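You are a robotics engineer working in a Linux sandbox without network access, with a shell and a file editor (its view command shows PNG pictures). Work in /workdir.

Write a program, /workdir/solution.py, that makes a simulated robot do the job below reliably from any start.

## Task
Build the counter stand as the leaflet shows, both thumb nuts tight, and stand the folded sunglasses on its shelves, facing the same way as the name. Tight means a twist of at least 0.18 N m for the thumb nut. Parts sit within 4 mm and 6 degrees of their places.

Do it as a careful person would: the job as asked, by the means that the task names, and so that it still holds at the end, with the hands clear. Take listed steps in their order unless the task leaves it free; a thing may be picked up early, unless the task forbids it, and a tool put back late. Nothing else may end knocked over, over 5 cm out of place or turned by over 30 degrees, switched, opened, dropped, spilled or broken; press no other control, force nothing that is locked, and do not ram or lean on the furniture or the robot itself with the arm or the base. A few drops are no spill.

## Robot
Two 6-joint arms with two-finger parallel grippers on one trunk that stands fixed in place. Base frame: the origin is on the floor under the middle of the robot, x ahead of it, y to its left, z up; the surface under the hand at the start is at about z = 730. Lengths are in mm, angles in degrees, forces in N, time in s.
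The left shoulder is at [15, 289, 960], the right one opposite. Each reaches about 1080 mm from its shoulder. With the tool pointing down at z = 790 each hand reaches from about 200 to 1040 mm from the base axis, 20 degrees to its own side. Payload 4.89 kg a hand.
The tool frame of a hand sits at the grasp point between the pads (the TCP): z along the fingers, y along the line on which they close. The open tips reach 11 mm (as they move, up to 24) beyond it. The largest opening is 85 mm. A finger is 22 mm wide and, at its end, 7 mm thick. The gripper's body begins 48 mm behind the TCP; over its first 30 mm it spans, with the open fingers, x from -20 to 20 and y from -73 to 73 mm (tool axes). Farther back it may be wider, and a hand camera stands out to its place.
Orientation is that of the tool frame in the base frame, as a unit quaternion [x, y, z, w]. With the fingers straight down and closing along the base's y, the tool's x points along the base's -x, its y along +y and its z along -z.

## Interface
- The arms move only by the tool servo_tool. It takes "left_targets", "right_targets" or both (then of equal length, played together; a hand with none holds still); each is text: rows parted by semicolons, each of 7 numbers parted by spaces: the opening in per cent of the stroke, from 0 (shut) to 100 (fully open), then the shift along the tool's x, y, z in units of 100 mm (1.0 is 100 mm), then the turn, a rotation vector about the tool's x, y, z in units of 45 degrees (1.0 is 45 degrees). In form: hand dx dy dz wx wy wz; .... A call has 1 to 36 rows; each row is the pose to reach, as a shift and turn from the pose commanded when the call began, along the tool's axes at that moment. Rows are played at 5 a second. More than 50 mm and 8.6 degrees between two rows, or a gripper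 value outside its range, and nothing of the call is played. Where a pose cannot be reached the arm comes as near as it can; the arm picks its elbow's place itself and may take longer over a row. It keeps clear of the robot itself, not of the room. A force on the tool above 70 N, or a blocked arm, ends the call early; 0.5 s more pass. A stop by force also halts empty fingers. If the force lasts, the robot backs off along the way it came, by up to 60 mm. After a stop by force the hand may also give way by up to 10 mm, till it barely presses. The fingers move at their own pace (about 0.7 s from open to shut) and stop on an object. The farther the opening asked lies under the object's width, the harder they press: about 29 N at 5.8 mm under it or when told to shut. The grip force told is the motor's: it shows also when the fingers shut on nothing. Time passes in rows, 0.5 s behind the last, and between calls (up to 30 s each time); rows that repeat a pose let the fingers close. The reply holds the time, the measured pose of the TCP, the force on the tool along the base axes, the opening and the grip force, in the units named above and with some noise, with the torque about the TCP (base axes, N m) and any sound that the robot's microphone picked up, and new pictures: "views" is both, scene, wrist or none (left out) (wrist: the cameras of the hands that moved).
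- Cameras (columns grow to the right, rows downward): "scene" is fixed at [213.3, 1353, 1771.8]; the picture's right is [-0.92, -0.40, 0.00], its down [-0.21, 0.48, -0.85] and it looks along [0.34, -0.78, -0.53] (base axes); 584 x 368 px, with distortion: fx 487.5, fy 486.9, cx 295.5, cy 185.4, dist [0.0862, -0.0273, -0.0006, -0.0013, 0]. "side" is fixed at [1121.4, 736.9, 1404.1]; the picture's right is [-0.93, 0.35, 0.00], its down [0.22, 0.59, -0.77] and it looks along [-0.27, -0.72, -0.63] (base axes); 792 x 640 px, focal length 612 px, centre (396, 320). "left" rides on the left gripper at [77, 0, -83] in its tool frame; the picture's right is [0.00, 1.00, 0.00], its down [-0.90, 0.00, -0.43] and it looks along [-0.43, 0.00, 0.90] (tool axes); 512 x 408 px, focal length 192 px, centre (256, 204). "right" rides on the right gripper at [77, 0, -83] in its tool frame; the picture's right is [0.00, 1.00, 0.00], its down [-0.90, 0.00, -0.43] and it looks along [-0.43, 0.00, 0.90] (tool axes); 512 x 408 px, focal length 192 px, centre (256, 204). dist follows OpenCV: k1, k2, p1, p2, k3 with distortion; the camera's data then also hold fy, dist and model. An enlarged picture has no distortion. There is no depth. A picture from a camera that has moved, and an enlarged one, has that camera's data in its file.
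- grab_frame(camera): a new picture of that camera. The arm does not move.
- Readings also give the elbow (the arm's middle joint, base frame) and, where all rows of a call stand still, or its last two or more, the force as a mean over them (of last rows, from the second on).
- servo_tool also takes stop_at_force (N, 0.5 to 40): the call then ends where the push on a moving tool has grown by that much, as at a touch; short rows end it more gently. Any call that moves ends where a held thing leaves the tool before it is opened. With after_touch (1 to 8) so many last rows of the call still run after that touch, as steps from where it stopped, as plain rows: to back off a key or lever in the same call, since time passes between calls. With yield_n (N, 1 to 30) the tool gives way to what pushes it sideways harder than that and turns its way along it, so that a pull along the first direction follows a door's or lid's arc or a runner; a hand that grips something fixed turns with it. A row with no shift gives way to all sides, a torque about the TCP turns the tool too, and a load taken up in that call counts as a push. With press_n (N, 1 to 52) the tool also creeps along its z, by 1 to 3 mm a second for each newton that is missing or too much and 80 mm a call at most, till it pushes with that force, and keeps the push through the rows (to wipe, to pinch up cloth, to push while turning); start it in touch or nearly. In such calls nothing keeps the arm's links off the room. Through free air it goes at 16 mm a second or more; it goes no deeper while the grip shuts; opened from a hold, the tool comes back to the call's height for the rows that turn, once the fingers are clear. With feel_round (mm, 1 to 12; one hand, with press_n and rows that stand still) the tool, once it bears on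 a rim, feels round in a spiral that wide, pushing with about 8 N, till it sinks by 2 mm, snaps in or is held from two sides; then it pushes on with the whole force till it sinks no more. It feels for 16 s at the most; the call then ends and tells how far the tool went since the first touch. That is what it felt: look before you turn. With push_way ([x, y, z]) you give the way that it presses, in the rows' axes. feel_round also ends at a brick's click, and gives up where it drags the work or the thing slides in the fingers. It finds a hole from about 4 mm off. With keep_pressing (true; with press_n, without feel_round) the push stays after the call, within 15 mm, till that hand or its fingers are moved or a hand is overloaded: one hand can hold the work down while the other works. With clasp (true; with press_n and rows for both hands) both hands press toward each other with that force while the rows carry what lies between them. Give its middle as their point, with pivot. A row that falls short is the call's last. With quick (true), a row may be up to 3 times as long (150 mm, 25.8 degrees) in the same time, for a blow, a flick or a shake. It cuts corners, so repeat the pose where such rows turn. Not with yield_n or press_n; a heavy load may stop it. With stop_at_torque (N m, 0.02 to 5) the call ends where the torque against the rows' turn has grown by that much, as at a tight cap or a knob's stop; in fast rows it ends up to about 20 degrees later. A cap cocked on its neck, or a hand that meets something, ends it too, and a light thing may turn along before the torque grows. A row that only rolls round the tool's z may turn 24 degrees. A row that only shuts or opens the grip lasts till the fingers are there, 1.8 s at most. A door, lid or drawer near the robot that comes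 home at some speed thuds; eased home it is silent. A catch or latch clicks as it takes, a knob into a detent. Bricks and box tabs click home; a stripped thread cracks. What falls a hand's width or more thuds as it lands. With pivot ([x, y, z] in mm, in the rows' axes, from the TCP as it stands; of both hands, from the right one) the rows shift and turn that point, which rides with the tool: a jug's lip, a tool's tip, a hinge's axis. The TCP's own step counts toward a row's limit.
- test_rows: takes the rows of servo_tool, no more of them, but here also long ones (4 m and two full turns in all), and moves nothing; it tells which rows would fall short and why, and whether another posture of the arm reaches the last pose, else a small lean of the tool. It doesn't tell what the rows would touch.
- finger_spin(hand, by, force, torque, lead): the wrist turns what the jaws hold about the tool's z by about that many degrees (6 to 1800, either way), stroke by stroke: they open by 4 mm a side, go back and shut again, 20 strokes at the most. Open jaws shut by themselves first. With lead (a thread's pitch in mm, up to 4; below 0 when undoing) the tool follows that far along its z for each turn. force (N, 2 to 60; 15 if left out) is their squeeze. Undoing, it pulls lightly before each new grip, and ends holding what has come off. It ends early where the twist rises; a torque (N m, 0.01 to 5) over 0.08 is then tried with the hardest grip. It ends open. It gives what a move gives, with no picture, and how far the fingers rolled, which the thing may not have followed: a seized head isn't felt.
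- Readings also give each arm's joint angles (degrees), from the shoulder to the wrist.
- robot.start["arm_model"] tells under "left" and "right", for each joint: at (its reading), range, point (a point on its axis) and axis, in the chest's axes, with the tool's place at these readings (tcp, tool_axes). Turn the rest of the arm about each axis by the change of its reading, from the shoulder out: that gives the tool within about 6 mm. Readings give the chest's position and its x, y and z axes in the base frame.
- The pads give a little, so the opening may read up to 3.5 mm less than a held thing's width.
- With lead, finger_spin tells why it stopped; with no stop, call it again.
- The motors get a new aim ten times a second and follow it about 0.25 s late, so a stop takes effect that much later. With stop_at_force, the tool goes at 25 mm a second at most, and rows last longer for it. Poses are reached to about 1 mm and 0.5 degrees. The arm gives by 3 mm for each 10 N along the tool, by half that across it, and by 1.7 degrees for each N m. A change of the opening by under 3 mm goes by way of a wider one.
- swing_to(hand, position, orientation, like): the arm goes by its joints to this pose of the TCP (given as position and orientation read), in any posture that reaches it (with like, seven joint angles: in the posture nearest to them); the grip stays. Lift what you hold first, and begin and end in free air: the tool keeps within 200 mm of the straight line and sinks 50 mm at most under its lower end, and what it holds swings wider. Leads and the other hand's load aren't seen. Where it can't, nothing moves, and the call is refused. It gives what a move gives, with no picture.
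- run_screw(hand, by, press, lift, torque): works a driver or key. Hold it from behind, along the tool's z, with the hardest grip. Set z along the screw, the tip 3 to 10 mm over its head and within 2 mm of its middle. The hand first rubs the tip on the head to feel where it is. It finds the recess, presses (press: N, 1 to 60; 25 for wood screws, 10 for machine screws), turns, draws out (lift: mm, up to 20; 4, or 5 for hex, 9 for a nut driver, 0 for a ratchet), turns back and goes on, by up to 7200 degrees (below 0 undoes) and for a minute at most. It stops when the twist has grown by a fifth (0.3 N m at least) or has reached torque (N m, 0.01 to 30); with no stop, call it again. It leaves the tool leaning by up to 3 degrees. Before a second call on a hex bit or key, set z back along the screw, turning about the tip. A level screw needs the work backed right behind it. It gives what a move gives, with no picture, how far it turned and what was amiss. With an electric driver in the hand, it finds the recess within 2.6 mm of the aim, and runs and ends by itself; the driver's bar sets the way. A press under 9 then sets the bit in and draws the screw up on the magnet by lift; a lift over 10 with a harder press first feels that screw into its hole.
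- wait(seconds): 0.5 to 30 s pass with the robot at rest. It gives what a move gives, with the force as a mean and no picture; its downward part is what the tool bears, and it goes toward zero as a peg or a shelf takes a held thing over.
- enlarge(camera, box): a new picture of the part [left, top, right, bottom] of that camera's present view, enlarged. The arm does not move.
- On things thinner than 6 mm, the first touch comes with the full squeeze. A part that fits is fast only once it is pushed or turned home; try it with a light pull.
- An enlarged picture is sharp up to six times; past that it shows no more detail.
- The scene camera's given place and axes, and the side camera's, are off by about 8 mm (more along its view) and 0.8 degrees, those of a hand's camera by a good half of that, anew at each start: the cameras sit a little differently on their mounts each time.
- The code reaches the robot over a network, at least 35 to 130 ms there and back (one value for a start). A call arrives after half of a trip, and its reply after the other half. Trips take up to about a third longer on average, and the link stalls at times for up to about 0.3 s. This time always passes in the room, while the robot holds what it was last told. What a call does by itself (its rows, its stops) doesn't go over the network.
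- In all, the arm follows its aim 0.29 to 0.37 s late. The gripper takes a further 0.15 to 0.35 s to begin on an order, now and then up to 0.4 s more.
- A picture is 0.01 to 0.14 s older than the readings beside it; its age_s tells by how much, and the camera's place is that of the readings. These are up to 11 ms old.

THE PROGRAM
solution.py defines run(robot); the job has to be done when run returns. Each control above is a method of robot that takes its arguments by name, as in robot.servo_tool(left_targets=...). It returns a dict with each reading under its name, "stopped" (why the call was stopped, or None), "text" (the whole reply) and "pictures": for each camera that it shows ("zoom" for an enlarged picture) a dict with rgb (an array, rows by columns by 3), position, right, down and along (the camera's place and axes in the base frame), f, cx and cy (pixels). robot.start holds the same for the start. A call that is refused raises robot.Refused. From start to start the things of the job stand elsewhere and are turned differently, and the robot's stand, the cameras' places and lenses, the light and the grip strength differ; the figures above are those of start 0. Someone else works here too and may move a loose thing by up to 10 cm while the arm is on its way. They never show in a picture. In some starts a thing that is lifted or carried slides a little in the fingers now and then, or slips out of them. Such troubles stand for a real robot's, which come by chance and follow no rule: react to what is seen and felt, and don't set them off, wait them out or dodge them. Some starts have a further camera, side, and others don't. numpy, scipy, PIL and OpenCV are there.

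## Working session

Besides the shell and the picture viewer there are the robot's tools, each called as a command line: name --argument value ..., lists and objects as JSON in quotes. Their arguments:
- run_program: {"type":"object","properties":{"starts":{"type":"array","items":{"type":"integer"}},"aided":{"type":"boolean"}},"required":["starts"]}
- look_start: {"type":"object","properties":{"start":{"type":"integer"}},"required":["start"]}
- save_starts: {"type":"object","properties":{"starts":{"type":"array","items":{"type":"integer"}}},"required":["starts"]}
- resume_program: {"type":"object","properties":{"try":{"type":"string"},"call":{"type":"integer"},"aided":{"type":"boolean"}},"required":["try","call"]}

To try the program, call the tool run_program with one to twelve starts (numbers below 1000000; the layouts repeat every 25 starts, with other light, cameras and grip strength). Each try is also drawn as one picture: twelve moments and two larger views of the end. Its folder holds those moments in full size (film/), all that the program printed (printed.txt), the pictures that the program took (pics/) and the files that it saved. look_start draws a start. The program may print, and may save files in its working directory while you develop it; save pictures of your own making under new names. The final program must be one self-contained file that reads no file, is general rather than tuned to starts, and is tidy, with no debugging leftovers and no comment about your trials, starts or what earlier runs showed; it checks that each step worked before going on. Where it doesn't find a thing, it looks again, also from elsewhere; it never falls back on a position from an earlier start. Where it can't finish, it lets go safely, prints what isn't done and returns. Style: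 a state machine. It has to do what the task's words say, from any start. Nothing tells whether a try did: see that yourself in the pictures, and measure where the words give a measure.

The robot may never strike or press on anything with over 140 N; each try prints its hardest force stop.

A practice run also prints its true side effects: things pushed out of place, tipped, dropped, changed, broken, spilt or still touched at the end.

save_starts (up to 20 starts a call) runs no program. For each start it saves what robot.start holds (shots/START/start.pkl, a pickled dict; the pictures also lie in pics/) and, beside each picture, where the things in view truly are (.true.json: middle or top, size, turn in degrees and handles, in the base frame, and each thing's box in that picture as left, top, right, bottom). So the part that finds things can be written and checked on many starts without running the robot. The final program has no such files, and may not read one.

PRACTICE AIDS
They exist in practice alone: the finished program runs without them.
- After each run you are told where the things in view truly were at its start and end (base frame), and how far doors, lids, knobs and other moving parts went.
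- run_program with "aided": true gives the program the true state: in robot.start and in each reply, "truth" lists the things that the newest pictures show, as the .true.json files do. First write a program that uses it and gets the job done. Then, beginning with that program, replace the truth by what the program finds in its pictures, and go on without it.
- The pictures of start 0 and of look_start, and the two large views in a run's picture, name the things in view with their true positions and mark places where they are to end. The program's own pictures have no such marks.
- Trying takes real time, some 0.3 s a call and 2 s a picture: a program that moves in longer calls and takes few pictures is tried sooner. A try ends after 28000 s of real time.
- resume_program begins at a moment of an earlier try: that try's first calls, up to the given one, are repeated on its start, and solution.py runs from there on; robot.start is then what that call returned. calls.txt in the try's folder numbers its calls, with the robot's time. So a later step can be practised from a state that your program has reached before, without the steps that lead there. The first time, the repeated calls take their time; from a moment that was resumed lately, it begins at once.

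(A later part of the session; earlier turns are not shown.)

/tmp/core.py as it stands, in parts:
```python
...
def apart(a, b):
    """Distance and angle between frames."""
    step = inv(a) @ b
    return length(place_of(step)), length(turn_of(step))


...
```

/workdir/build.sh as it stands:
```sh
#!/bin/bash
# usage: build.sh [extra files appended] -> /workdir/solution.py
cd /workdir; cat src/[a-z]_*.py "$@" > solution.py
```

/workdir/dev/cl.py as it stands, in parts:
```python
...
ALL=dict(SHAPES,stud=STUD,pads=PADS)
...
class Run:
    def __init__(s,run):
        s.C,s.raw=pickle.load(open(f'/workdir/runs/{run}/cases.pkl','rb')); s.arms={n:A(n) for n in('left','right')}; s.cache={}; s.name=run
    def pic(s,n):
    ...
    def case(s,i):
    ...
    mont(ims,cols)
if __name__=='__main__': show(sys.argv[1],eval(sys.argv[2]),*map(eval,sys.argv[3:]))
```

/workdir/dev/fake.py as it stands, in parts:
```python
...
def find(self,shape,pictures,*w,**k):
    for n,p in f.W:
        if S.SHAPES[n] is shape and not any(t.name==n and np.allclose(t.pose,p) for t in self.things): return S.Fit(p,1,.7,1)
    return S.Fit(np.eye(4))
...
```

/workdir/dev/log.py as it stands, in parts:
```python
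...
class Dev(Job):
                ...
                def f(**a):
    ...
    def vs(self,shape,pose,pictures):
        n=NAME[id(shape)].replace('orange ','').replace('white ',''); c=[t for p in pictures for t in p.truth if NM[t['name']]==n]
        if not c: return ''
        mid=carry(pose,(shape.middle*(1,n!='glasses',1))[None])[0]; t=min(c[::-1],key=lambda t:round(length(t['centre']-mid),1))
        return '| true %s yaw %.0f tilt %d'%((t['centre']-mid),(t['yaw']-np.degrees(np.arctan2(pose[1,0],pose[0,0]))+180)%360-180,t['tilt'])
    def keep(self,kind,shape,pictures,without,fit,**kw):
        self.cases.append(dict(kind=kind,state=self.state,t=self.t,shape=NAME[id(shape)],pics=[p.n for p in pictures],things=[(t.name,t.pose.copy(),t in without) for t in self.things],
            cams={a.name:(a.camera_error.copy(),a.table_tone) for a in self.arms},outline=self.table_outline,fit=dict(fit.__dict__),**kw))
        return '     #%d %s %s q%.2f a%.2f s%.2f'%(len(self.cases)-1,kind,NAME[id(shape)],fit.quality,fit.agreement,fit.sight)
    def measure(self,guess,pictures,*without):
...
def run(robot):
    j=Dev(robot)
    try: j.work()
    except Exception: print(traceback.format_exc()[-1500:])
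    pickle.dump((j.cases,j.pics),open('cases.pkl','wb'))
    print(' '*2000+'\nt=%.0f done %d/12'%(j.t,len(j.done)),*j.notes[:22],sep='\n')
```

```bash
cd /workdir && ./build.sh dev/log.py && cd dev && (python fake.py '[1,5,12]' > /tmp/f1.txt 2>&1 &  python fake.py '[15,17,9]' > /tmp/f2.txt 2>&1; wait); cat /tmp/f1.txt /tmp/f2.txt; cat > fb.py <<'EOF'
"""re-run the logged find cases"""
from cl import *
import multiprocessing as mp, glob
def one(run):
    R=Run(run); out=[]
    for i,c in enumerate(R.C):
        if c['kind']!='find' or not eval(FILT): continue
        S,g,P,wo=R.case(i); t0=time.time(); f=S.find(ALL[c['shape']],P,*wo,rests=c['rests']); o=c['fit']
        e=vs(c['shape'],f.pose,P) if c['shape']!='easel' else None
        out.append('%s #%d %-14s n%d worth %.2f q%.2f a%.2f s%.2f (was a%.2f s%.2f) moved %.1f %s %.0fs'%(run[-7:],i,c['shape'],len(P),f.worth,f.quality,f.agreement,f.sight,o['agreement'],o['sight'],apart(f.pose,o['pose'])[0],e,time.time()-t0))
    return out
FILT=sys.argv[2] if len(sys.argv)>2 else 'True'
if __name__=='__main__':
    runs=sorted(p.split('/')[-2] for pat in sys.argv[1].split(',') for p in glob.glob('/workdir/runs/'+pat+'/cases.pkl'))
    print(*sum(mp.Pool(2).map(one,runs,1),[]),sep='\n')
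EOF
time python fb.py '012*'
```

```text
import 1.6
1 done 12 t 713 calls 333 pics 100 cpu 44 [] []
5 done 12 t 731 calls 341 pics 102 cpu 67 [] []
12 done 12 t 721 calls 332 pics 100 cpu 39 [] []
import 1.7
15 done 12 t 722 calls 341 pics 100 cpu 49 [] []
17 done 12 t 831 calls 454 pics 100 cpu 64 [] []
9 done 12 t 755 calls 370 pics 104 cpu 40 [] []
import 1.3
_start0 #0 easel          n8 worth 0.75 q0.70 a0.75 s2.99 (was a0.80 s2.78) moved 11.9 None 3s
_start0 #1 foot           n8 worth 0.50 q0.54 a0.50 s3.76 (was a0.55 s3.73) moved 0.1 [ 3.67 -0.16  0.   -0.67  0.  ] 2s
_start0 #11 block          n8 worth 0.49 q0.66 a0.49 s3.45 (was a0.60 s3.42) moved 0.0 [-2.9   0.16  0.   -0.39  0.  ] 2s
_start0 #22 orange glasses n8 worth 0.59 q0.76 a0.59 s1.77 (was a0.66 s1.82) moved 0.2 [-2.57  1.18  0.5   0.23  0.  ] 1s
_start0 #23 nut            n8 worth 0.85 q0.95 a0.85 s2.37 (was a0.78 s2.49) moved 0.1 [-3.43  1.03  0.   90.52  0.  ] 1s
_start0 #24 nut            n8 worth 0.86 q0.96 a0.86 s2.34 (was a0.72 s2.50) moved 0.2 [ -2.76   1.3    0.   -65.71   0.  ] 1s
_start0 #25 board          n8 worth 0.86 q0.86 a0.86 s2.54 (was a0.86 s2.50) moved 0.0 [-4.57  0.96  0.   -0.07  0.  ] 2s
_start0 #26 shelf          n8 worth 0.80 q0.84 a0.80 s4.28 (was a0.78 s4.60) moved 0.1 [-3.62  0.9   0.    0.01  0.  ] 2s
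_start0 #27 shelf          n8 worth 0.79 q0.87 a0.79 s2.04 (was a0.79 s2.18) moved 0.1 [-3.15  0.73  0.   -0.05  0.  ] 1s
_start0 #28 white glasses  n8 worth 0.71 q0.81 a0.71 s1.70 (was a0.75 s1.87) moved 0.0 [-2.66  1.88 -0.5   0.01  0.  ] 2s
_start0 #72 shelf          n2 worth 0.84 q0.87 a0.84 s2.15 (was a0.81 s2.31) moved 0.3 [ 0.85  0.35  0.   -0.45  0.  ] 4s
_start0 #140 board          n2 worth 0.87 q0.94 a0.87 s2.02 (was a0.87 s2.05) moved 0.4 [   0.2    -0.08    0.   -179.86   90.  ] 4s
_start2 #0 easel          n8 worth 0.78 q0.80 a0.78 s2.89 (was a0.88 s2.76) moved 10.3 None 3s
_start2 #1 foot           n8 worth 0.53 q0.63 a0.53 s3.78 (was a0.56 s3.79) moved 0.1 [1.86 5.89 0.   0.51 0.  ] 2s
_start2 #11 block          n8 worth 0.53 q0.72 a0.53 s2.44 (was a0.56 s2.41) moved 0.1 [-0.92  1.13  0.    0.46  0.  ] 2s
_start2 #22 orange glasses n8 worth 0.61 q0.79 a0.61 s1.74 (was a0.72 s1.82) moved 0.7 [-0.73  2.31  0.5  -0.15  0.  ] 1s
_start2 #23 nut            n8 worth 0.90 q0.92 a0.90 s2.35 (was a0.80 s2.51) moved 0.2 [  -0.02    2.87    0.   -109.25    0.  ] 1s
_start2 #24 nut            n8 worth 0.87 q0.97 a0.87 s2.39 (was a0.77 s2.51) moved 0.1 [  -0.28    1.93    0.   -128.82    0.  ] 1s
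_start2 #25 board          n8 worth 0.88 q0.94 a0.88 s2.89 (was a0.87 s2.83) moved 0.1 [-1.43  2.36  0.   -0.32  0.  ] 2s
_start2 #26 shelf          n8 worth 0.76 q0.81 a0.76 s4.36 (was a0.76 s4.75) moved 0.1 [0.05 2.43 0.   0.49 0.  ] 2s
_start2 #27 shelf          n8 worth 0.78 q0.68 a0.78 s1.49 (was a0.76 s1.58) moved 0.1 [-0.43  1.83  0.    0.08  0.  ] 1s
_start2 #28 white glasses  n8 worth 0.66 q0.81 a0.66 s1.67 (was a0.72 s1.82) moved 0.7 [-1.2   2.1  -0.5   0.02  0.  ] 2s
_start3 #0 easel          n8 worth 0.72 q0.50 a0.72 s3.07 (was a0.77 s2.96) moved 8.5 None 3s
_start3 #1 foot           n8 worth 0.62 q0.60 a0.62 s5.30 (was a0.67 s5.31) moved 0.2 [-0.33 -3.5   0.   -0.14  0.  ] 2s
_start3 #11 block          n8 worth 0.50 q0.60 a0.50 s3.77 (was a0.57 s3.74) moved 1.7 [ 0.2  -0.7   0.    0.19  0.  ] 3s
_start3 #22 orange glasses n8 worth 0.61 q0.83 a0.61 s1.66 (was a0.67 s1.77) moved 0.4 [-1.37 -0.11  0.5   0.44  0.  ] 1s
_start3 #23 nut            n8 worth 0.86 q0.97 a0.86 s3.97 (was a0.74 s4.22) moved 0.1 [  -0.58   -0.88    0.   -168.16    0.  ] 2s
_start3 #24 nut            n8 worth 0.84 q0.94 a0.84 s3.34 (was a0.75 s3.45) moved 0.2 [-1.44 -0.76  0.   95.42  0.  ] 2s
_start3 #25 board          n8 worth 0.88 q0.99 a0.88 s3.81 (was a0.88 s3.73) moved 0.1 [  -1.28   -0.06    0.   -179.6     0.  ] 2s
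_start3 #26 shelf          n8 worth 0.66 q0.70 a0.66 s4.25 (was a0.68 s4.77) moved 0.5 [-1.81 -0.88  0.    0.68  0.  ] 3s
_start3 #27 shelf          n8 worth 0.28 q0.81 a0.28 s2.21 (was a0.24 s2.41) moved 0.2 [-0.57 -0.22  0.    0.04  0.  ] 1s
_start3 #28 white glasses  n8 worth 0.60 q0.76 a0.60 s1.81 (was a0.70 s1.86) moved 0.5 [-0.47 -0.6  -0.5   0.52  0.  ] 2s
_start3 #145 mirror         n2 worth 0.00 q0.00 a0.00 s0.00 (was a0.00 s0.00) moved 0.0 [ 900. -106.  766.  -90.    0.] 0s
_start6 #0 easel          n8 worth 0.93 q0.97 a0.93 s2.81 (was a0.94 s2.76) moved 0.4 None 2s
_start6 #1 foot           n8 worth 0.37 q0.64 a0.37 s5.34 (was a0.40 s5.37) moved 0.1 [ 4.68  3.07  0.   -0.01  0.  ] 2s
_start6 #11 block          n8 worth 0.51 q0.59 a0.51 s2.46 (was a0.58 s2.43) moved 0.1 [ 2.92  1.19  0.   -0.89  0.  ] 2s
_start6 #22 orange glasses n8 worth 0.62 q0.77 a0.62 s2.10 (was a0.65 s2.33) moved 0.1 [1.65 1.55 0.5  0.36 0.  ] 2s
_start6 #23 nut            n8 worth 0.84 q0.94 a0.84 s2.39 (was a0.77 s2.49) moved 94.6 [ 2.44  0.76  0.   28.58  0.  ] 2s
_start6 #24 nut            n8 worth 0.86 q0.97 a0.86 s2.40 (was a0.74 s2.49) moved 0.2 [  2.41   0.77   0.   159.72   0.  ] 2s
_start6 #25 board          n8 worth 0.86 q0.97 a0.86 s2.85 (was a0.86 s2.76) moved 0.0 [   2.61    1.43    0.   -179.84    0.  ] 2s
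_start6 #26 shelf          n8 worth 0.79 q0.88 a0.79 s4.14 (was a0.79 s4.48) moved 0.1 [2.28 0.79 0.   0.33 0.  ] 2s
_start6 #27 shelf          n8 worth 0.80 q0.95 a0.80 s2.12 (was a0.81 s2.22) moved 0.0 [2.38 0.65 0.   0.56 0.  ] 1s
_start6 #28 white glasses  n8 worth 0.69 q0.85 a0.69 s1.88 (was a0.75 s2.10) moved 0.1 [ 1.81  1.43 -0.5  -0.28  0.  ] 1s
real	0m44.099s
user	1m19.962s
sys	0m2.981s
```

```bash
cd /workdir && ./build.sh dev/log.py && cp -r src /tmp/src_run014
```

```text
(no output)
```

run_program --starts '[1,4,5,7,8,9,10,11,12,13,15,17]' --aided true

```text
start 1: the simulator could not run this start; take another

start 4: the simulator could not run this start; take another

start 5: the simulator could not run this start; take another

start 7: the program ran to its end; ended at 292 s after 112 calls; force stops 0; side effects: none; picture: runs/014_start7/film.png
truly, at the start (base frame, mm): concrete foot middle [839.0, -2.0, 748.0], turned -94.0 degrees; short maple post middle [807.0, 344.0, 787.0], turned -76.0 degrees; small shelf middle [739.0, -355.0, 740.0], turned 112.0 degrees; sample sunglasses middle [703.0, 115.0, 752.0], turned -110.0 degrees; long maple post middle [828.0, 257.0, 814.0], turned -76.0 degrees; small shelf middle [932.0, -380.0, 740.0], turned -76.0 degrees; sample sunglasses middle [663.0, -91.0, 751.0], turned -70.0 degrees; grooved upright middle [880.0, 362.0, 825.0], turned -76.0 degrees; grooved upright middle [901.0, 275.0, 825.0], turned 104.0 degrees; mirror panel middle [966.0, 337.0, 801.0], turned -76.0 degrees; name board middle [1065.0, -163.0, 746.0], turned 73.0 degrees; thumb nut middle [793.0, -212.0, 738.0], turned -115.0 degrees; thumb nut middle [740.0, -482.0, 738.0], turned -160.0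 degrees; orange sample sunglasses left temple middle [713.0, 116.0, 757.0], turned to 88.0 degrees (shut 88.0, open 0.0); white sample sunglasses right temple middle [678.0, -90.0, 756.0], turned to 87.6 degrees (shut 88.0, open 0.0); white sample sunglasses left temple middle [670.0, -85.0, 756.0], turned to 88.0 degrees (shut 88.0, open 0.0)
truly, at the end (base frame, mm): concrete foot middle [839.0, -2.0, 748.0], turned -94.0 degrees; short maple post middle [839.0, 86.0, 789.0], turned -94.0 degrees; small shelf middle [739.0, -355.0, 740.0], turned 112.0 degrees; sample sunglasses middle [703.0, 115.0, 752.0], turned -110.0 degrees; long maple post middle [804.0, -165.0, 775.0], turned 119.0 degrees; small shelf middle [932.0, -380.0, 740.0], turned -76.0 degrees; sample sunglasses middle [663.0, -91.0, 751.0], turned -70.0 degrees; grooved upright middle [880.0, 362.0, 825.0], turned -76.0 degrees; grooved upright middle [901.0, 275.0, 825.0], turned 104.0 degrees; mirror panel middle [966.0, 337.0, 801.0], turned -76.0 degrees; name board middle [1065.0, -163.0, 746.0], turned 73.0 degrees; thumb nut middle [793.0, -212.0, 738.0], turned -115.0 degrees; thumb nut middle [740.0, -482.0, 738.0], turned -160.0 degrees
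truly, parts that move: orange sample sunglasses left temple turns from 88 (shut) to 0 (open) degrees: 88 at the start, 88 to 88 on the way, 88 at the end; white sample sunglasses right temple turns from 88 (shut) to 0 (open) degrees: 87.6 at the start, 87.6 to 87.6 on the way, 87.6 at the end; white sample sunglasses left temple turns from 88 (shut) to 0 (open) degrees: 88 at the start, 88 to 88 on the way, 88 at the end; orange sample sunglasses right temple turns from 88 (shut) to 0 (open) degrees: 87.6 at the start, 87.6 to 87.6 on the way, 87.6 at the end
97.2 739. ] up [1. 0. 0.] | true [-4.5  6.6 36. ] yaw 47 tilt 90
 292 GIVE_UP long post
 292 RECOVER long post
Not done: long post, shelf, shelf, nut, nut, upright, upright, mirror, board, orange glasses, white glasses
                                                                                                                                                                                                                                                                                                                                                                                                                                                                                                                                                                                                                                                                                                                                                                                                                                                                                                                                                                                                                                                                                                                                                                                                                                                                                                                                                                                                                                                                                                                                                                                                                                                                              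                                                                                                                                                                                                                                                                                                                                                                                                  
t=292 done 1/12
257 mount heard: thud
257 mount: the long post slipped out of the hand
257 recover long post
257 search long post
263 search heard: thud
265 search: the left arm did not arrive
265 recover long post
265 search long post
292 give_up long post
292 recover long post

start 8: the simulator could not run this start; take another

start 9: the simulator could not run this start; take another

start 10: the program ran to its end; ended at 1602 s after 622 calls; force stops 0; side effects: none; picture: runs/014_start10/film.png
truly, at the start (base frame, mm): concrete foot middle [811.0, -24.0, 748.0], turned -81.0 degrees; short maple post middle [756.0, 318.0, 787.0], turned -72.0 degrees; small shelf middle [981.0, -71.0, 740.0], turned 106.0 degrees; sample sunglasses middle [669.0, 80.0, 752.0], turned -77.0 degrees; long maple post middle [785.0, 232.0, 814.0], turned -72.0 degrees; small shelf middle [881.0, -360.0, 740.0], turned 148.0 degrees; sample sunglasses middle [653.0, -101.0, 751.0], turned -75.0 degrees; grooved upright middle [828.0, 341.0, 825.0], turned -72.0 degrees; grooved upright middle [856.0, 256.0, 825.0], turned 108.0 degrees; mirror panel middle [916.0, 323.0, 801.0], turned -72.0 degrees; name board middle [1038.0, -386.0, 746.0], turned -107.0 degrees; thumb nut middle [704.0, -343.0, 738.0], turned 154.0 degrees; thumb nut middle [755.0, -263.0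, 738.0], turned -9.0 degrees; drilled block middle [839.0, 298.0, 743.0], turned -72.0 degrees; white sample sunglasses right temple middle [668.0, -101.0, 756.0], turned to 87.6 degrees (shut 88.0, open 0.0); white sample sunglasses left temple middle [661.0, -95.0, 756.0], turned to 88.0 degrees (shut 88.0, open 0.0)
truly, at the end (base frame, mm): concrete foot middle [811.0, -24.0, 748.0], turned -81.0 degrees; short maple post middle [791.0, 61.0, 789.0], turned -81.0 degrees; small shelf middle [794.0, -116.0, 873.0], turned -81.0 degrees; sample sunglasses middle [683.0, 82.0, 752.0], turned -84.0 degrees; long maple post middle [816.0, -113.0, 816.0], turned -81.0 degrees; small shelf middle [770.0, 58.0, 818.0], turned -80.0 degrees; sample sunglasses middle [653.0, -101.0, 751.0], turned -75.0 degrees; grooved upright middle [849.0, 44.0, 827.0], turned -81.0 degrees; grooved upright middle [868.0, -79.0, 827.0], turned 99.0 degrees; mirror panel middle [858.0, -18.0, 831.0], turned -81.0 degrees; name board middle [859.0, -17.0, 920.0], turned -81.0 degrees; thumb nut middle [790.0, 61.0, 836.0], turned 130.0 degrees; thumb nut middle [814.0, -113.0, 891.0], turned -94.0 degrees
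truly, parts that move: white sample sunglasses right temple turns from 88 (shut) to 0 (open) degrees: 87.6 at the start, 87.6 to 87.6 on the way, 87.6 at the end; white sample sunglasses left temple turns from 88 (shut) to 0 (open) degrees: 88 at the start, 88 to 88 on the way, 88 at the end; orange sample sunglasses right temple turns from 88 (shut) to 0 (open) degrees: 87.6 at the start, 87.6 to 87.6 on the way, 87.6 at the end; orange sample sunglasses left temple turns from 88 (shut) to 0 (open) degrees: 88 at the start, 88 to 88 on the way, 88 at the end
                                                                                                                                                                                                                                                                                                                                                                                                                                                                                                                                                                                                                                                                                                                                                                                                                                                                                                                                                                                                                                                                                                                                                                                                                                                                                                                                                                                                                                                                                                                                                                                                                                                                                                                                                                                                                                                                                                         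                                                                                                                                                  
t=1602 done 10/12
1307 take: the right hand met something
1307 recover board
1432 take: the fingers did not find the orange glasses
1432 recover orange glasses
1474 take: the fingers did not find the orange glasses
1474 recover orange glasses
1508 take: the fingers did not find the orange glasses
1508 recover orange glasses
1545 take: the fingers did not find the orange glasses
1545 recover orange glasses
1590 take: the fingers did not find the orange glasses
1590 give_up orange glasses
1590 recover orange glasses

start 11: the simulator could not run this start; take another

start 12: the program ran to its end; ended at 1612 s after 601 calls; force stops 0; side effects: none; picture: runs/014_start12/film.png
truly, at the start (base frame, mm): concrete foot middle [846.0, 35.0, 748.0], turned -89.0 degrees; short maple post middle [701.0, 360.0, 787.0], turned -70.0 degrees; small shelf middle [751.0, -281.0, 740.0], turned 71.0 degrees; sample sunglasses middle [697.0, 101.0, 752.0], turned -110.0 degrees; long maple post middle [732.0, 275.0, 814.0], turned -70.0 degrees; small shelf middle [938.0, -301.0, 740.0], turned -96.0 degrees; sample sunglasses middle [636.0, -98.0, 751.0], turned -94.0 degrees; grooved upright middle [772.0, 385.0, 825.0], turned -70.0 degrees; grooved upright middle [803.0, 301.0, 825.0], turned 110.0 degrees; mirror panel middle [861.0, 370.0, 801.0], turned -70.0 degrees; name board middle [1103.0, -280.0, 746.0], turned -56.0 degrees; thumb nut middle [640.0, -319.0, 738.0], turned -57.0 degrees; thumb nut middle [866.0, -365.0, 738.0], turned 95.0 degrees; white sample sunglasses right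 temple middle [650.0, -103.0, 756.0], turned to 87.6 degrees (shut 88.0, open 0.0); white sample sunglasses left temple middle [645.0, -94.0, 756.0], turned to 88.0 degrees (shut 88.0, open 0.0); drilled block middle [784.0, 342.0, 743.0], turned -70.0 degrees
truly, at the end (base frame, mm): concrete foot middle [846.0, 35.0, 748.0], turned -89.0 degrees; short maple post middle [838.0, 123.0, 789.0], turned -89.0 degrees; small shelf middle [818.0, -54.0, 873.0], turned -89.0 degrees; sample sunglasses middle [796.0, 124.0, 835.0], turned -89.0 degrees; long maple post middle [840.0, -54.0, 816.0], turned -89.0 degrees; small shelf middle [817.0, 123.0, 818.0], turned -89.0 degrees; sample sunglasses middle [795.0, -56.0, 889.0], turned -88.0 degrees; grooved upright middle [894.0, 97.0, 827.0], turned -89.0 degrees; grooved upright middle [895.0, -27.0, 827.0], turned 91.0 degrees; mirror panel middle [894.0, 36.0, 831.0], turned -89.0 degrees; name board middle [894.0, 36.0, 920.0], turned -89.0 degrees; thumb nut middle [837.0, 123.0, 836.0], turned 5.0 degrees; thumb nut middle [838.0, -54.0, 891.0], turned -95.0 degrees
truly, parts that move: white sample sunglasses right temple turns from 88 (shut) to 0 (open) degrees: 87.6 at the start, 87.6 to 88 on the way, 87.6 at the end; white sample sunglasses left temple turns from 88 (shut) to 0 (open) degrees: 88 at the start, 88 to 88 on the way, 88 at the end; orange sample sunglasses right temple turns from 88 (shut) to 0 (open) degrees: 87.6 at the start, 87.6 to 88 on the way, 87.6 at the end; orange sample sunglasses left temple turns from 88 (shut) to 0 (open) degrees: 88 at the start, 88 to 88 on the way, 88 at the end
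ue [ 0.7 -0.4 -1.1] yaw 0 tilt 0
     #145 measure orange glasses q0.77 a0.52 s1.54 shift [ 0.4  0.3 -0. ] [1.  0.8 0.3] | true [0.1 1.3 0.4] yaw 0 tilt 2
     #146 measure white glasses q0.71 a0.48 s1.71 shift [ 0.1 -0.9  2.8] [ 0.3 -1.4 -0.4] | true [ 0.1  0.1 -4.1] yaw 1 tilt 1
The stand is built and the sunglasses stand on it.
                                                                                                                                                                                                                                                                                                                                                                                                                                                                                                                                                                                                                                                                                                                                                                                                                                                                                                                                                                                                                                                                                                                                                                                                                                                                                                                                                                                                                                                                                                                                                                                                                                                                                                                                                                                                                                                                                                                                                                                                                                                                                
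t=1612 done 12/12
1293 put_down: the board does not go down to its place
1293 recover board
1325 put_down: the board does not go down to its place
1325 recover board

start 13: the program ran to its end; ended at 1730 s after 638 calls; force stops 0; side effects: none; picture: runs/014_start13/film.png
truly, at the start (base frame, mm): concrete foot middle [852.0, -59.0, 748.0], turned -91.0 degrees; short maple post middle [767.0, 261.0, 787.0], turned -67.0 degrees; small shelf middle [748.0, -479.0, 740.0], turned -5.0 degrees; sample sunglasses middle [714.0, -53.0, 752.0], turned -86.0 degrees; long maple post middle [802.0, 179.0, 814.0], turned -67.0 degrees; small shelf middle [1050.0, -390.0, 740.0], turned -111.0 degrees; sample sunglasses middle [664.0, -154.0, 751.0], turned -103.0 degrees; grooved upright middle [836.0, 291.0, 825.0], turned -67.0 degrees; grooved upright middle [871.0, 208.0, 825.0], turned 113.0 degrees; mirror panel middle [926.0, 279.0, 801.0], turned -67.0 degrees; name board middle [1037.0, -149.0, 746.0], turned 72.0 degrees; thumb nut middle [840.0, -333.0, 738.0], turned -179.0 degrees; thumb nut middle [723.0, -366.0, 738.0], turned 132.0 degrees; white sample sunglasses right temple middle [677.0, -161.0, 756.0], turned to 87.6 degrees (shut 88.0, open 0.0); white sample sunglasses left temple middle [674.0, -152.0, 756.0], turned to 88.0 degrees (shut 88.0, open 0.0); orange sample sunglasses right temple middle [729.0, -56.0, 757.0], turned to 87.6 degrees (shut 88.0, open 0.0)
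truly, at the end (base frame, mm): concrete foot middle [852.0, -59.0, 748.0], turned -91.0 degrees; short maple post middle [847.0, 29.0, 789.0], turned -91.0 degrees; small shelf middle [825.0, 29.0, 818.0], turned -91.0 degrees; sample sunglasses middle [803.0, 29.0, 835.0], turned -91.0 degrees; long maple post middle [843.0, -147.0, 816.0], turned -1.0 degrees; small shelf middle [821.0, -146.0, 873.0], turned -91.0 degrees; sample sunglasses middle [801.0, -146.0, 889.0], turned -91.0 degrees; grooved upright middle [901.0, 2.0, 827.0], turned -91.0 degrees; grooved upright middle [899.0, -122.0, 827.0], turned 89.0 degrees; mirror panel middle [900.0, -59.0, 831.0], turned -91.0 degrees; name board middle [900.0, -60.0, 920.0], turned -91.0 degrees; thumb nut middle [841.0, -146.0, 891.0], turned -24.0 degrees; thumb nut middle [846.0, 29.0, 836.0], turned -32.0 degrees
truly, parts that move: white sample sunglasses right temple turns from 88 (shut) to 0 (open) degrees: 87.6 at the start, 87.6 to 88 on the way, 87.6 at the end; white sample sunglasses left temple turns from 88 (shut) to 0 (open) degrees: 88 at the start, 88 to 88 on the way, 88 at the end; orange sample sunglasses right temple turns from 88 (shut) to 0 (open) degrees: 87.6 at the start, 87.6 to 88 on the way, 87.6 at the end; orange sample sunglasses left temple turns from 88 (shut) to 0 (open) degrees: 88 at the start, 88 to 88 on the way, 88 at the end
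 ] | true [ 1.  -0.4  0.4] yaw 0 tilt 0
     #150 measure orange glasses q0.70 a0.45 s1.57 shift [-0.1  0.   1.1] [-0.2  0.   0.5] | true [ 0.2 -0.4  0.5] yaw -0 tilt 2
     #151 measure white glasses q0.68 a0.46 s1.66 shift [-1.3  0.7 -2.1] [1.  0.8 0.6] | true [ 1.  -1.7  0.1] yaw -0 tilt 1
The stand is built and the sunglasses stand on it.
                                                                                                                                                                                                                                                                                                                                                                                                                                                                                                                                                                                                                                                                                                                                                                                                                                                                                                                                                                                                                                                                                                                                                                                                                                                                                                                                                                                                                                                                                                                                                                                                                                                                                                                                                                                                                                                                                                                                                                                                                                                                                
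t=1730 done 12/12
462 mount: the shelf does not go down to its place
462 recover shelf
536 take: the nut is no longer between the fingers
536 recover nut

start 15: the simulator could not run this start; take another

start 17: the simulator could not run this start; take another
```

```bash
cd /workdir && ls -la runs/ | grep 014; for d in runs/014_start*; do echo $d $(ls $d | tr '\n' ' '); done; free -m; df -h /workdir /tmp | tail -2; du -sh runs
```

```text
drwxr-xr-x  4 agent agent 4096 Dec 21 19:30 014_start1
drwxr-xr-x  4 agent agent 4096 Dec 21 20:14 014_start10
drwxr-xr-x  4 agent agent 4096 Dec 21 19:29 014_start11
drwxr-xr-x  4 agent agent 4096 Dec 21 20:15 014_start12
drwxr-xr-x  4 agent agent 4096 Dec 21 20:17 014_start13
drwxr-xr-x  4 agent agent 4096 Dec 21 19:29 014_start15
drwxr-xr-x  4 agent agent 4096 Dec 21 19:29 014_start17
drwxr-xr-x  4 agent agent 4096 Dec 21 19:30 014_start4
drwxr-xr-x  4 agent agent 4096 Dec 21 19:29 014_start5
drwxr-xr-x  4 agent agent 4096 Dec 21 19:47 014_start7
drwxr-xr-x  4 agent agent 4096 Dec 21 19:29 014_start8
drwxr-xr-x  4 agent agent 4096 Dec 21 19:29 014_start9
runs/014_start1 pics printed.txt solution.py
runs/014_start10 calls.txt cases.pkl film film.png pics printed.txt solution.py
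runs/014_start11 pics printed.txt solution.py
runs/014_start12 calls.txt cases.pkl film film.png pics printed.txt solution.py
runs/014_start13 calls.txt cases.pkl film film.png pics printed.txt solution.py
runs/014_start15 pics printed.txt solution.py
runs/014_start17 pics printed.txt solution.py
runs/014_start4 pics printed.txt solution.py
runs/014_start5 pics printed.txt solution.py
runs/014_start7 calls.txt cases.pkl film film.png pics printed.txt solution.py
runs/014_start8 pics printed.txt solution.py
runs/014_start9 pics printed.txt solution.py
               total        used        free      shared  buff/cache   available
Mem:            3987         401        3512          13         316        3586
Swap:              0           0           0
/dev/vda        252G  2.3G   79G   3% /
/dev/vda        252G  2.3G   79G   3% /
788M	runs
```

```bash
cd /workdir && grep -v '^\.$' runs/014_start7/printed.txt | cut -c1-220 | head -70
```

```text
   0 SURVEY 
     #2 find easel q0.85 a0.88 s2.32 at [1057.8  272.5  730. ] up [0. 0. 1.] 
     #3 find foot q0.83 a0.84 s4.94 at [838.  -2. 730.] up [0. 0. 1.] | true [1. 0. 0.] yaw -0 tilt 0
     calibrated True | true [ 2.1 -0.3  0.5] yaw -1 tilt 0
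     #13 find block q0.64 a0.45 s3.70 at [885.2 318.2 730. ] up [0. 0. 1.] | true [ 1.8 -0.2  0. ] yaw -0 tilt 0
     #24 find orange glasses q0.81 a0.59 s1.81 at [701.1 114.7 730. ] up [0. 0. 1.] | true [1.9 0.3 0.5] yaw -1 tilt 0
     #25 find nut q0.94 a0.83 s3.53 at [ 790.6 -211.5  730. ] up [0. 0. 1.] | true [ 2.4 -0.5  0. ] yaw 50 tilt 0
     #26 find nut q0.90 a0.84 s2.36 at [ 738.8 -482.2  730. ] up [0. 0. 1.] | true [1.2 0.2 0. ] yaw 168 tilt 0
     #27 find board q0.97 a0.90 s3.22 at [1062.3 -162.4  730. ] up [0. 0. 1.] | true [ 2.7 -0.6  0. ] yaw 179 tilt 0
     #28 find shelf q0.87 a0.78 s4.41 at [ 950.4 -374.9  730. ] up [0. 0. 1.] | true [ 1.9 -0.   0. ] yaw -0 tilt 0
     #29 find shelf q0.92 a0.77 s2.26 at [ 718.1 -362.7  730. ] up [0. 0. 1.] | true [ 1.4 -0.1  0. ] yaw 0 tilt 0
     #30 find white glasses q0.83 a0.68 s1.68 at [661.4 -91.8 730. ] up [0. 0. 1.] | true [ 1.6  0.8 -0.5] yaw 1 tilt 0
     cam [[0.28, 1.05, 1.53, 0.4, 0.01, -0.04], [2.31, 3.21, -2.11, 0.23, -0.2, -0.42]] foot [array([836.9,  -1.7, 729.5])] 15
  34 ALIGN_CAMERAS 
     calibrated True | true [ 0.2 -0.6 -0.3] yaw -1 tilt 0
     cam [[0.14, 0.62, 1.58, 0.11, 0.09, -0.06], [2.29, 2.83, -2.07, -0.02, -0.13, -0.35]] foot [array([838.8,  -1.4, 730.3])] 15
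     plan short post left seat 0.0 spot (0, 0, 56) w 18 skew 0 lean 0 cpu 0
 149 APPROACH short post
     #50 measure short post q0.97 a0.85 s0.60 shift [0.1 1.6 0.9] [-0.2 -0.2  0.2] | true [ 0.6 -0.8 -0.2] yaw 0 tilt 0
 164 TAKE short post
     #51 measure short post q0.93 a0.84 s0.64 shift [ 0.1 -0.1 -0.1] [-0.  -0.  -0.1] | true [ 0.6 -0.7 -0.1] yaw 0 tilt 0
     clasp w 17.8 30.5 F [-0.2  0.9 -0.7]
     plan short post left seat 0.0 spot (0, 0, 56) w 18 skew 0 lean 0 cpu 0
 184 MOUNT short post
     #52 measure short post q0.94 a0.76 s1.57 shift [-1.7 -0.1  1.8] [-0.3  0.7 -0.2] | true [-0.8 -0.5  1.4] yaw -0 tilt 0
     #53 measure short post q0.93 a0.76 s1.57 shift [-1.7 -0.1  1.9] [-0.3  0.7 -0.2] | true [-0.9 -0.5  1.5] yaw -0 tilt 0
     #54 measure foot q0.85 a0.73 s0.59 shift [ 0.4 -1.  -0.5] [0. 0. 0.] | true [ 1.2 -0.3  0.2] yaw -1 tilt 0
 214 RELEASE short post
     #55 measure short post q0.98 a0.88 s1.20 shift [ 0.1  1.3 -1.9] [-0.4  0.1  0.1] | true [-0.6 -0.5  2. ] yaw -1 tilt 0
     plan long post left seat 0.1 spot (0, 0, 111) w 18 skew 0 lean 15 cpu 0
 229 APPROACH long post
     #56 measure long post q0.95 a0.78 s0.67 shift [0.2 1.1 0.1] [-0.3 -0.1  0.3] | true [ 0.3 -0.4 -0.7] yaw 0 tilt 0
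 235 TAKE long post
     #57 measure long post q0.93 a0.68 s0.69 shift [ 0.3  0.2 -0. ] [ 0.1 -0.  -0.2] | true [ 0.2 -0.2 -0.7] yaw 0 tilt 0
     clasp w 18.0 30.9 F [ 0.  -0.3 -0.6]
     plan long post left seat 0.0 spot (0, 0, 111) w 18 skew 0 lean 15 cpu 0
 252 MOUNT long post
       > - heard: thud at [ 6.6  5.  82.5] 0 F [-2.6 -6.  62.1] tz 0.0 w 0.2 21.2 {}
mount: the long post slipped out of the hand
 257 RECOVER long post
 257 SEARCH long post
       > - heard: thud  F [0.1 0.4 0.3] tz -0.02 w 85.4 0.0 {}
search: the left arm did not arrive
 265 RECOVER long post
 265 SEARCH long post
     #58 measure long post q0.25 a-0.23 s1.23 shift [ 6.5  2.1 -0.6] [-1.5  3.1  0.1] | true [-26.7 -65.9 -40.6] yaw -148 tilt 90
     #59 find long post q0.53 a0.29 s0.75 at [832.  -97.2 739. ] up [1. 0. 0.] | true [-4.5  6.6 36. ] yaw 47 tilt 90
 292 GIVE_UP long post
 292 RECOVER long post
Not done: long post, shelf, shelf, nut, nut, upright, upright, mirror, board, orange glasses, white glasses
                                                                                                                                                                                                                            
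t=292 done 1/12
257 mount heard: thud
257 mount: the long post slipped out of the hand
257 recover long post
257 search long post
263 search heard: thud
265 search: the left arm did not arrive
265 recover long post
265 search long post
292 give_up long post
292 recover long post
```

```bash
cd /workdir && for s in 1 4 5 8 9 11 15 17; do echo "== $s: $(ls runs/014_start$s/pics | wc -l) pics"; tail -n 2 runs/014_start$s/printed.txt | cut -c1-200; done; dmesg 2>/dev/null | tail -5; ls runs/014_start7/film
```

```text
== 1: 60 pics
     #3 find foot q0.51 a0.11 s5.42 at [888.  -63.5 730. ] up [0. 0. 1.] | true [-11.   -1.5   0. ] yaw -0 tilt 0
     #4 find foot q0.45 a0.15 s10.57 at [875.3 -63.4 730. ] up [0. 0. 1.] | true [ 1.7 -1.6  0. ] yaw 0 tilt 0
== 4: 34 pics
     cam [[-0.91, 1.93, -3.96, 0.89, 0.18, 0.2], [-2.07, -0.77, -11.03, -0.09, 0.1, 0.11]] foot [array([ 882.6, -176.8,  728. ])] 15
  34 ALIGN_CAMERAS 
== 5: 48 pics
     cam [[-2.52, -1.72, 4.7, -0.29, 0.44, 0.28], [-3.25, 4.07, -1.91, -0.17, 0.32, -0.46]] foot [array([ 849.2, -103.7,  729.2])] 15
  36 ALIGN_CAMERAS 
== 8: 48 pics
     cam [[-1.2, 3.88, 3.02, 0.15, 0.02, 0.27], [0.45, -5.51, 7.11, -0.08, 0.25, 0.02]] foot [array([845.8, -49.3, 729.4])] 15
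  35 ALIGN_CAMERAS 
== 9: 48 pics
     cam [[1.32, -4.53, 4.28, 0.21, 0.44, 0.01], [6.49, 1.11, -0.37, 0.56, -0.27, 0.25]] foot [array([851.1, -65.5, 729.2])] 15
  36 ALIGN_CAMERAS 
== 11: 48 pics
     cam [[0.35, -0.75, 0.23, 0.15, 0.57, 0.29], [-2.17, -4.5, 1.06, 0.26, 0.01, 0.37]] foot [array([812.3, -32. , 729. ])] 15
  37 ALIGN_CAMERAS 
== 15: 70 pics
     cam [[3.5, 1.46, -7.69, 0.26, 0.36, -0.04], [0.45, -2.77, 8.78, -0.04, -0.41, 0.34]] foot [array([1138.5,  337.5,  730.2])] 2
 110 ALIGN_CAMERAS 
== 17: 36 pics
     cam [[-1.84, 0.09, -0.99, 0.48, -0.11, 0.21], [-4.71, 1.35, 0.92, 0.29, -0.41, 0.23]] foot [array([ 936.6, -152.7,  729.2])] 15
  35 ALIGN_CAMERAS 
00_0s.png
01_18s.png
02_29s.png
03_76s.png
04_92s.png
05_107s.png
06_129s.png
07_149s.png
08_182s.png
09_220s.png
10_246s.png
11_292s.png
```

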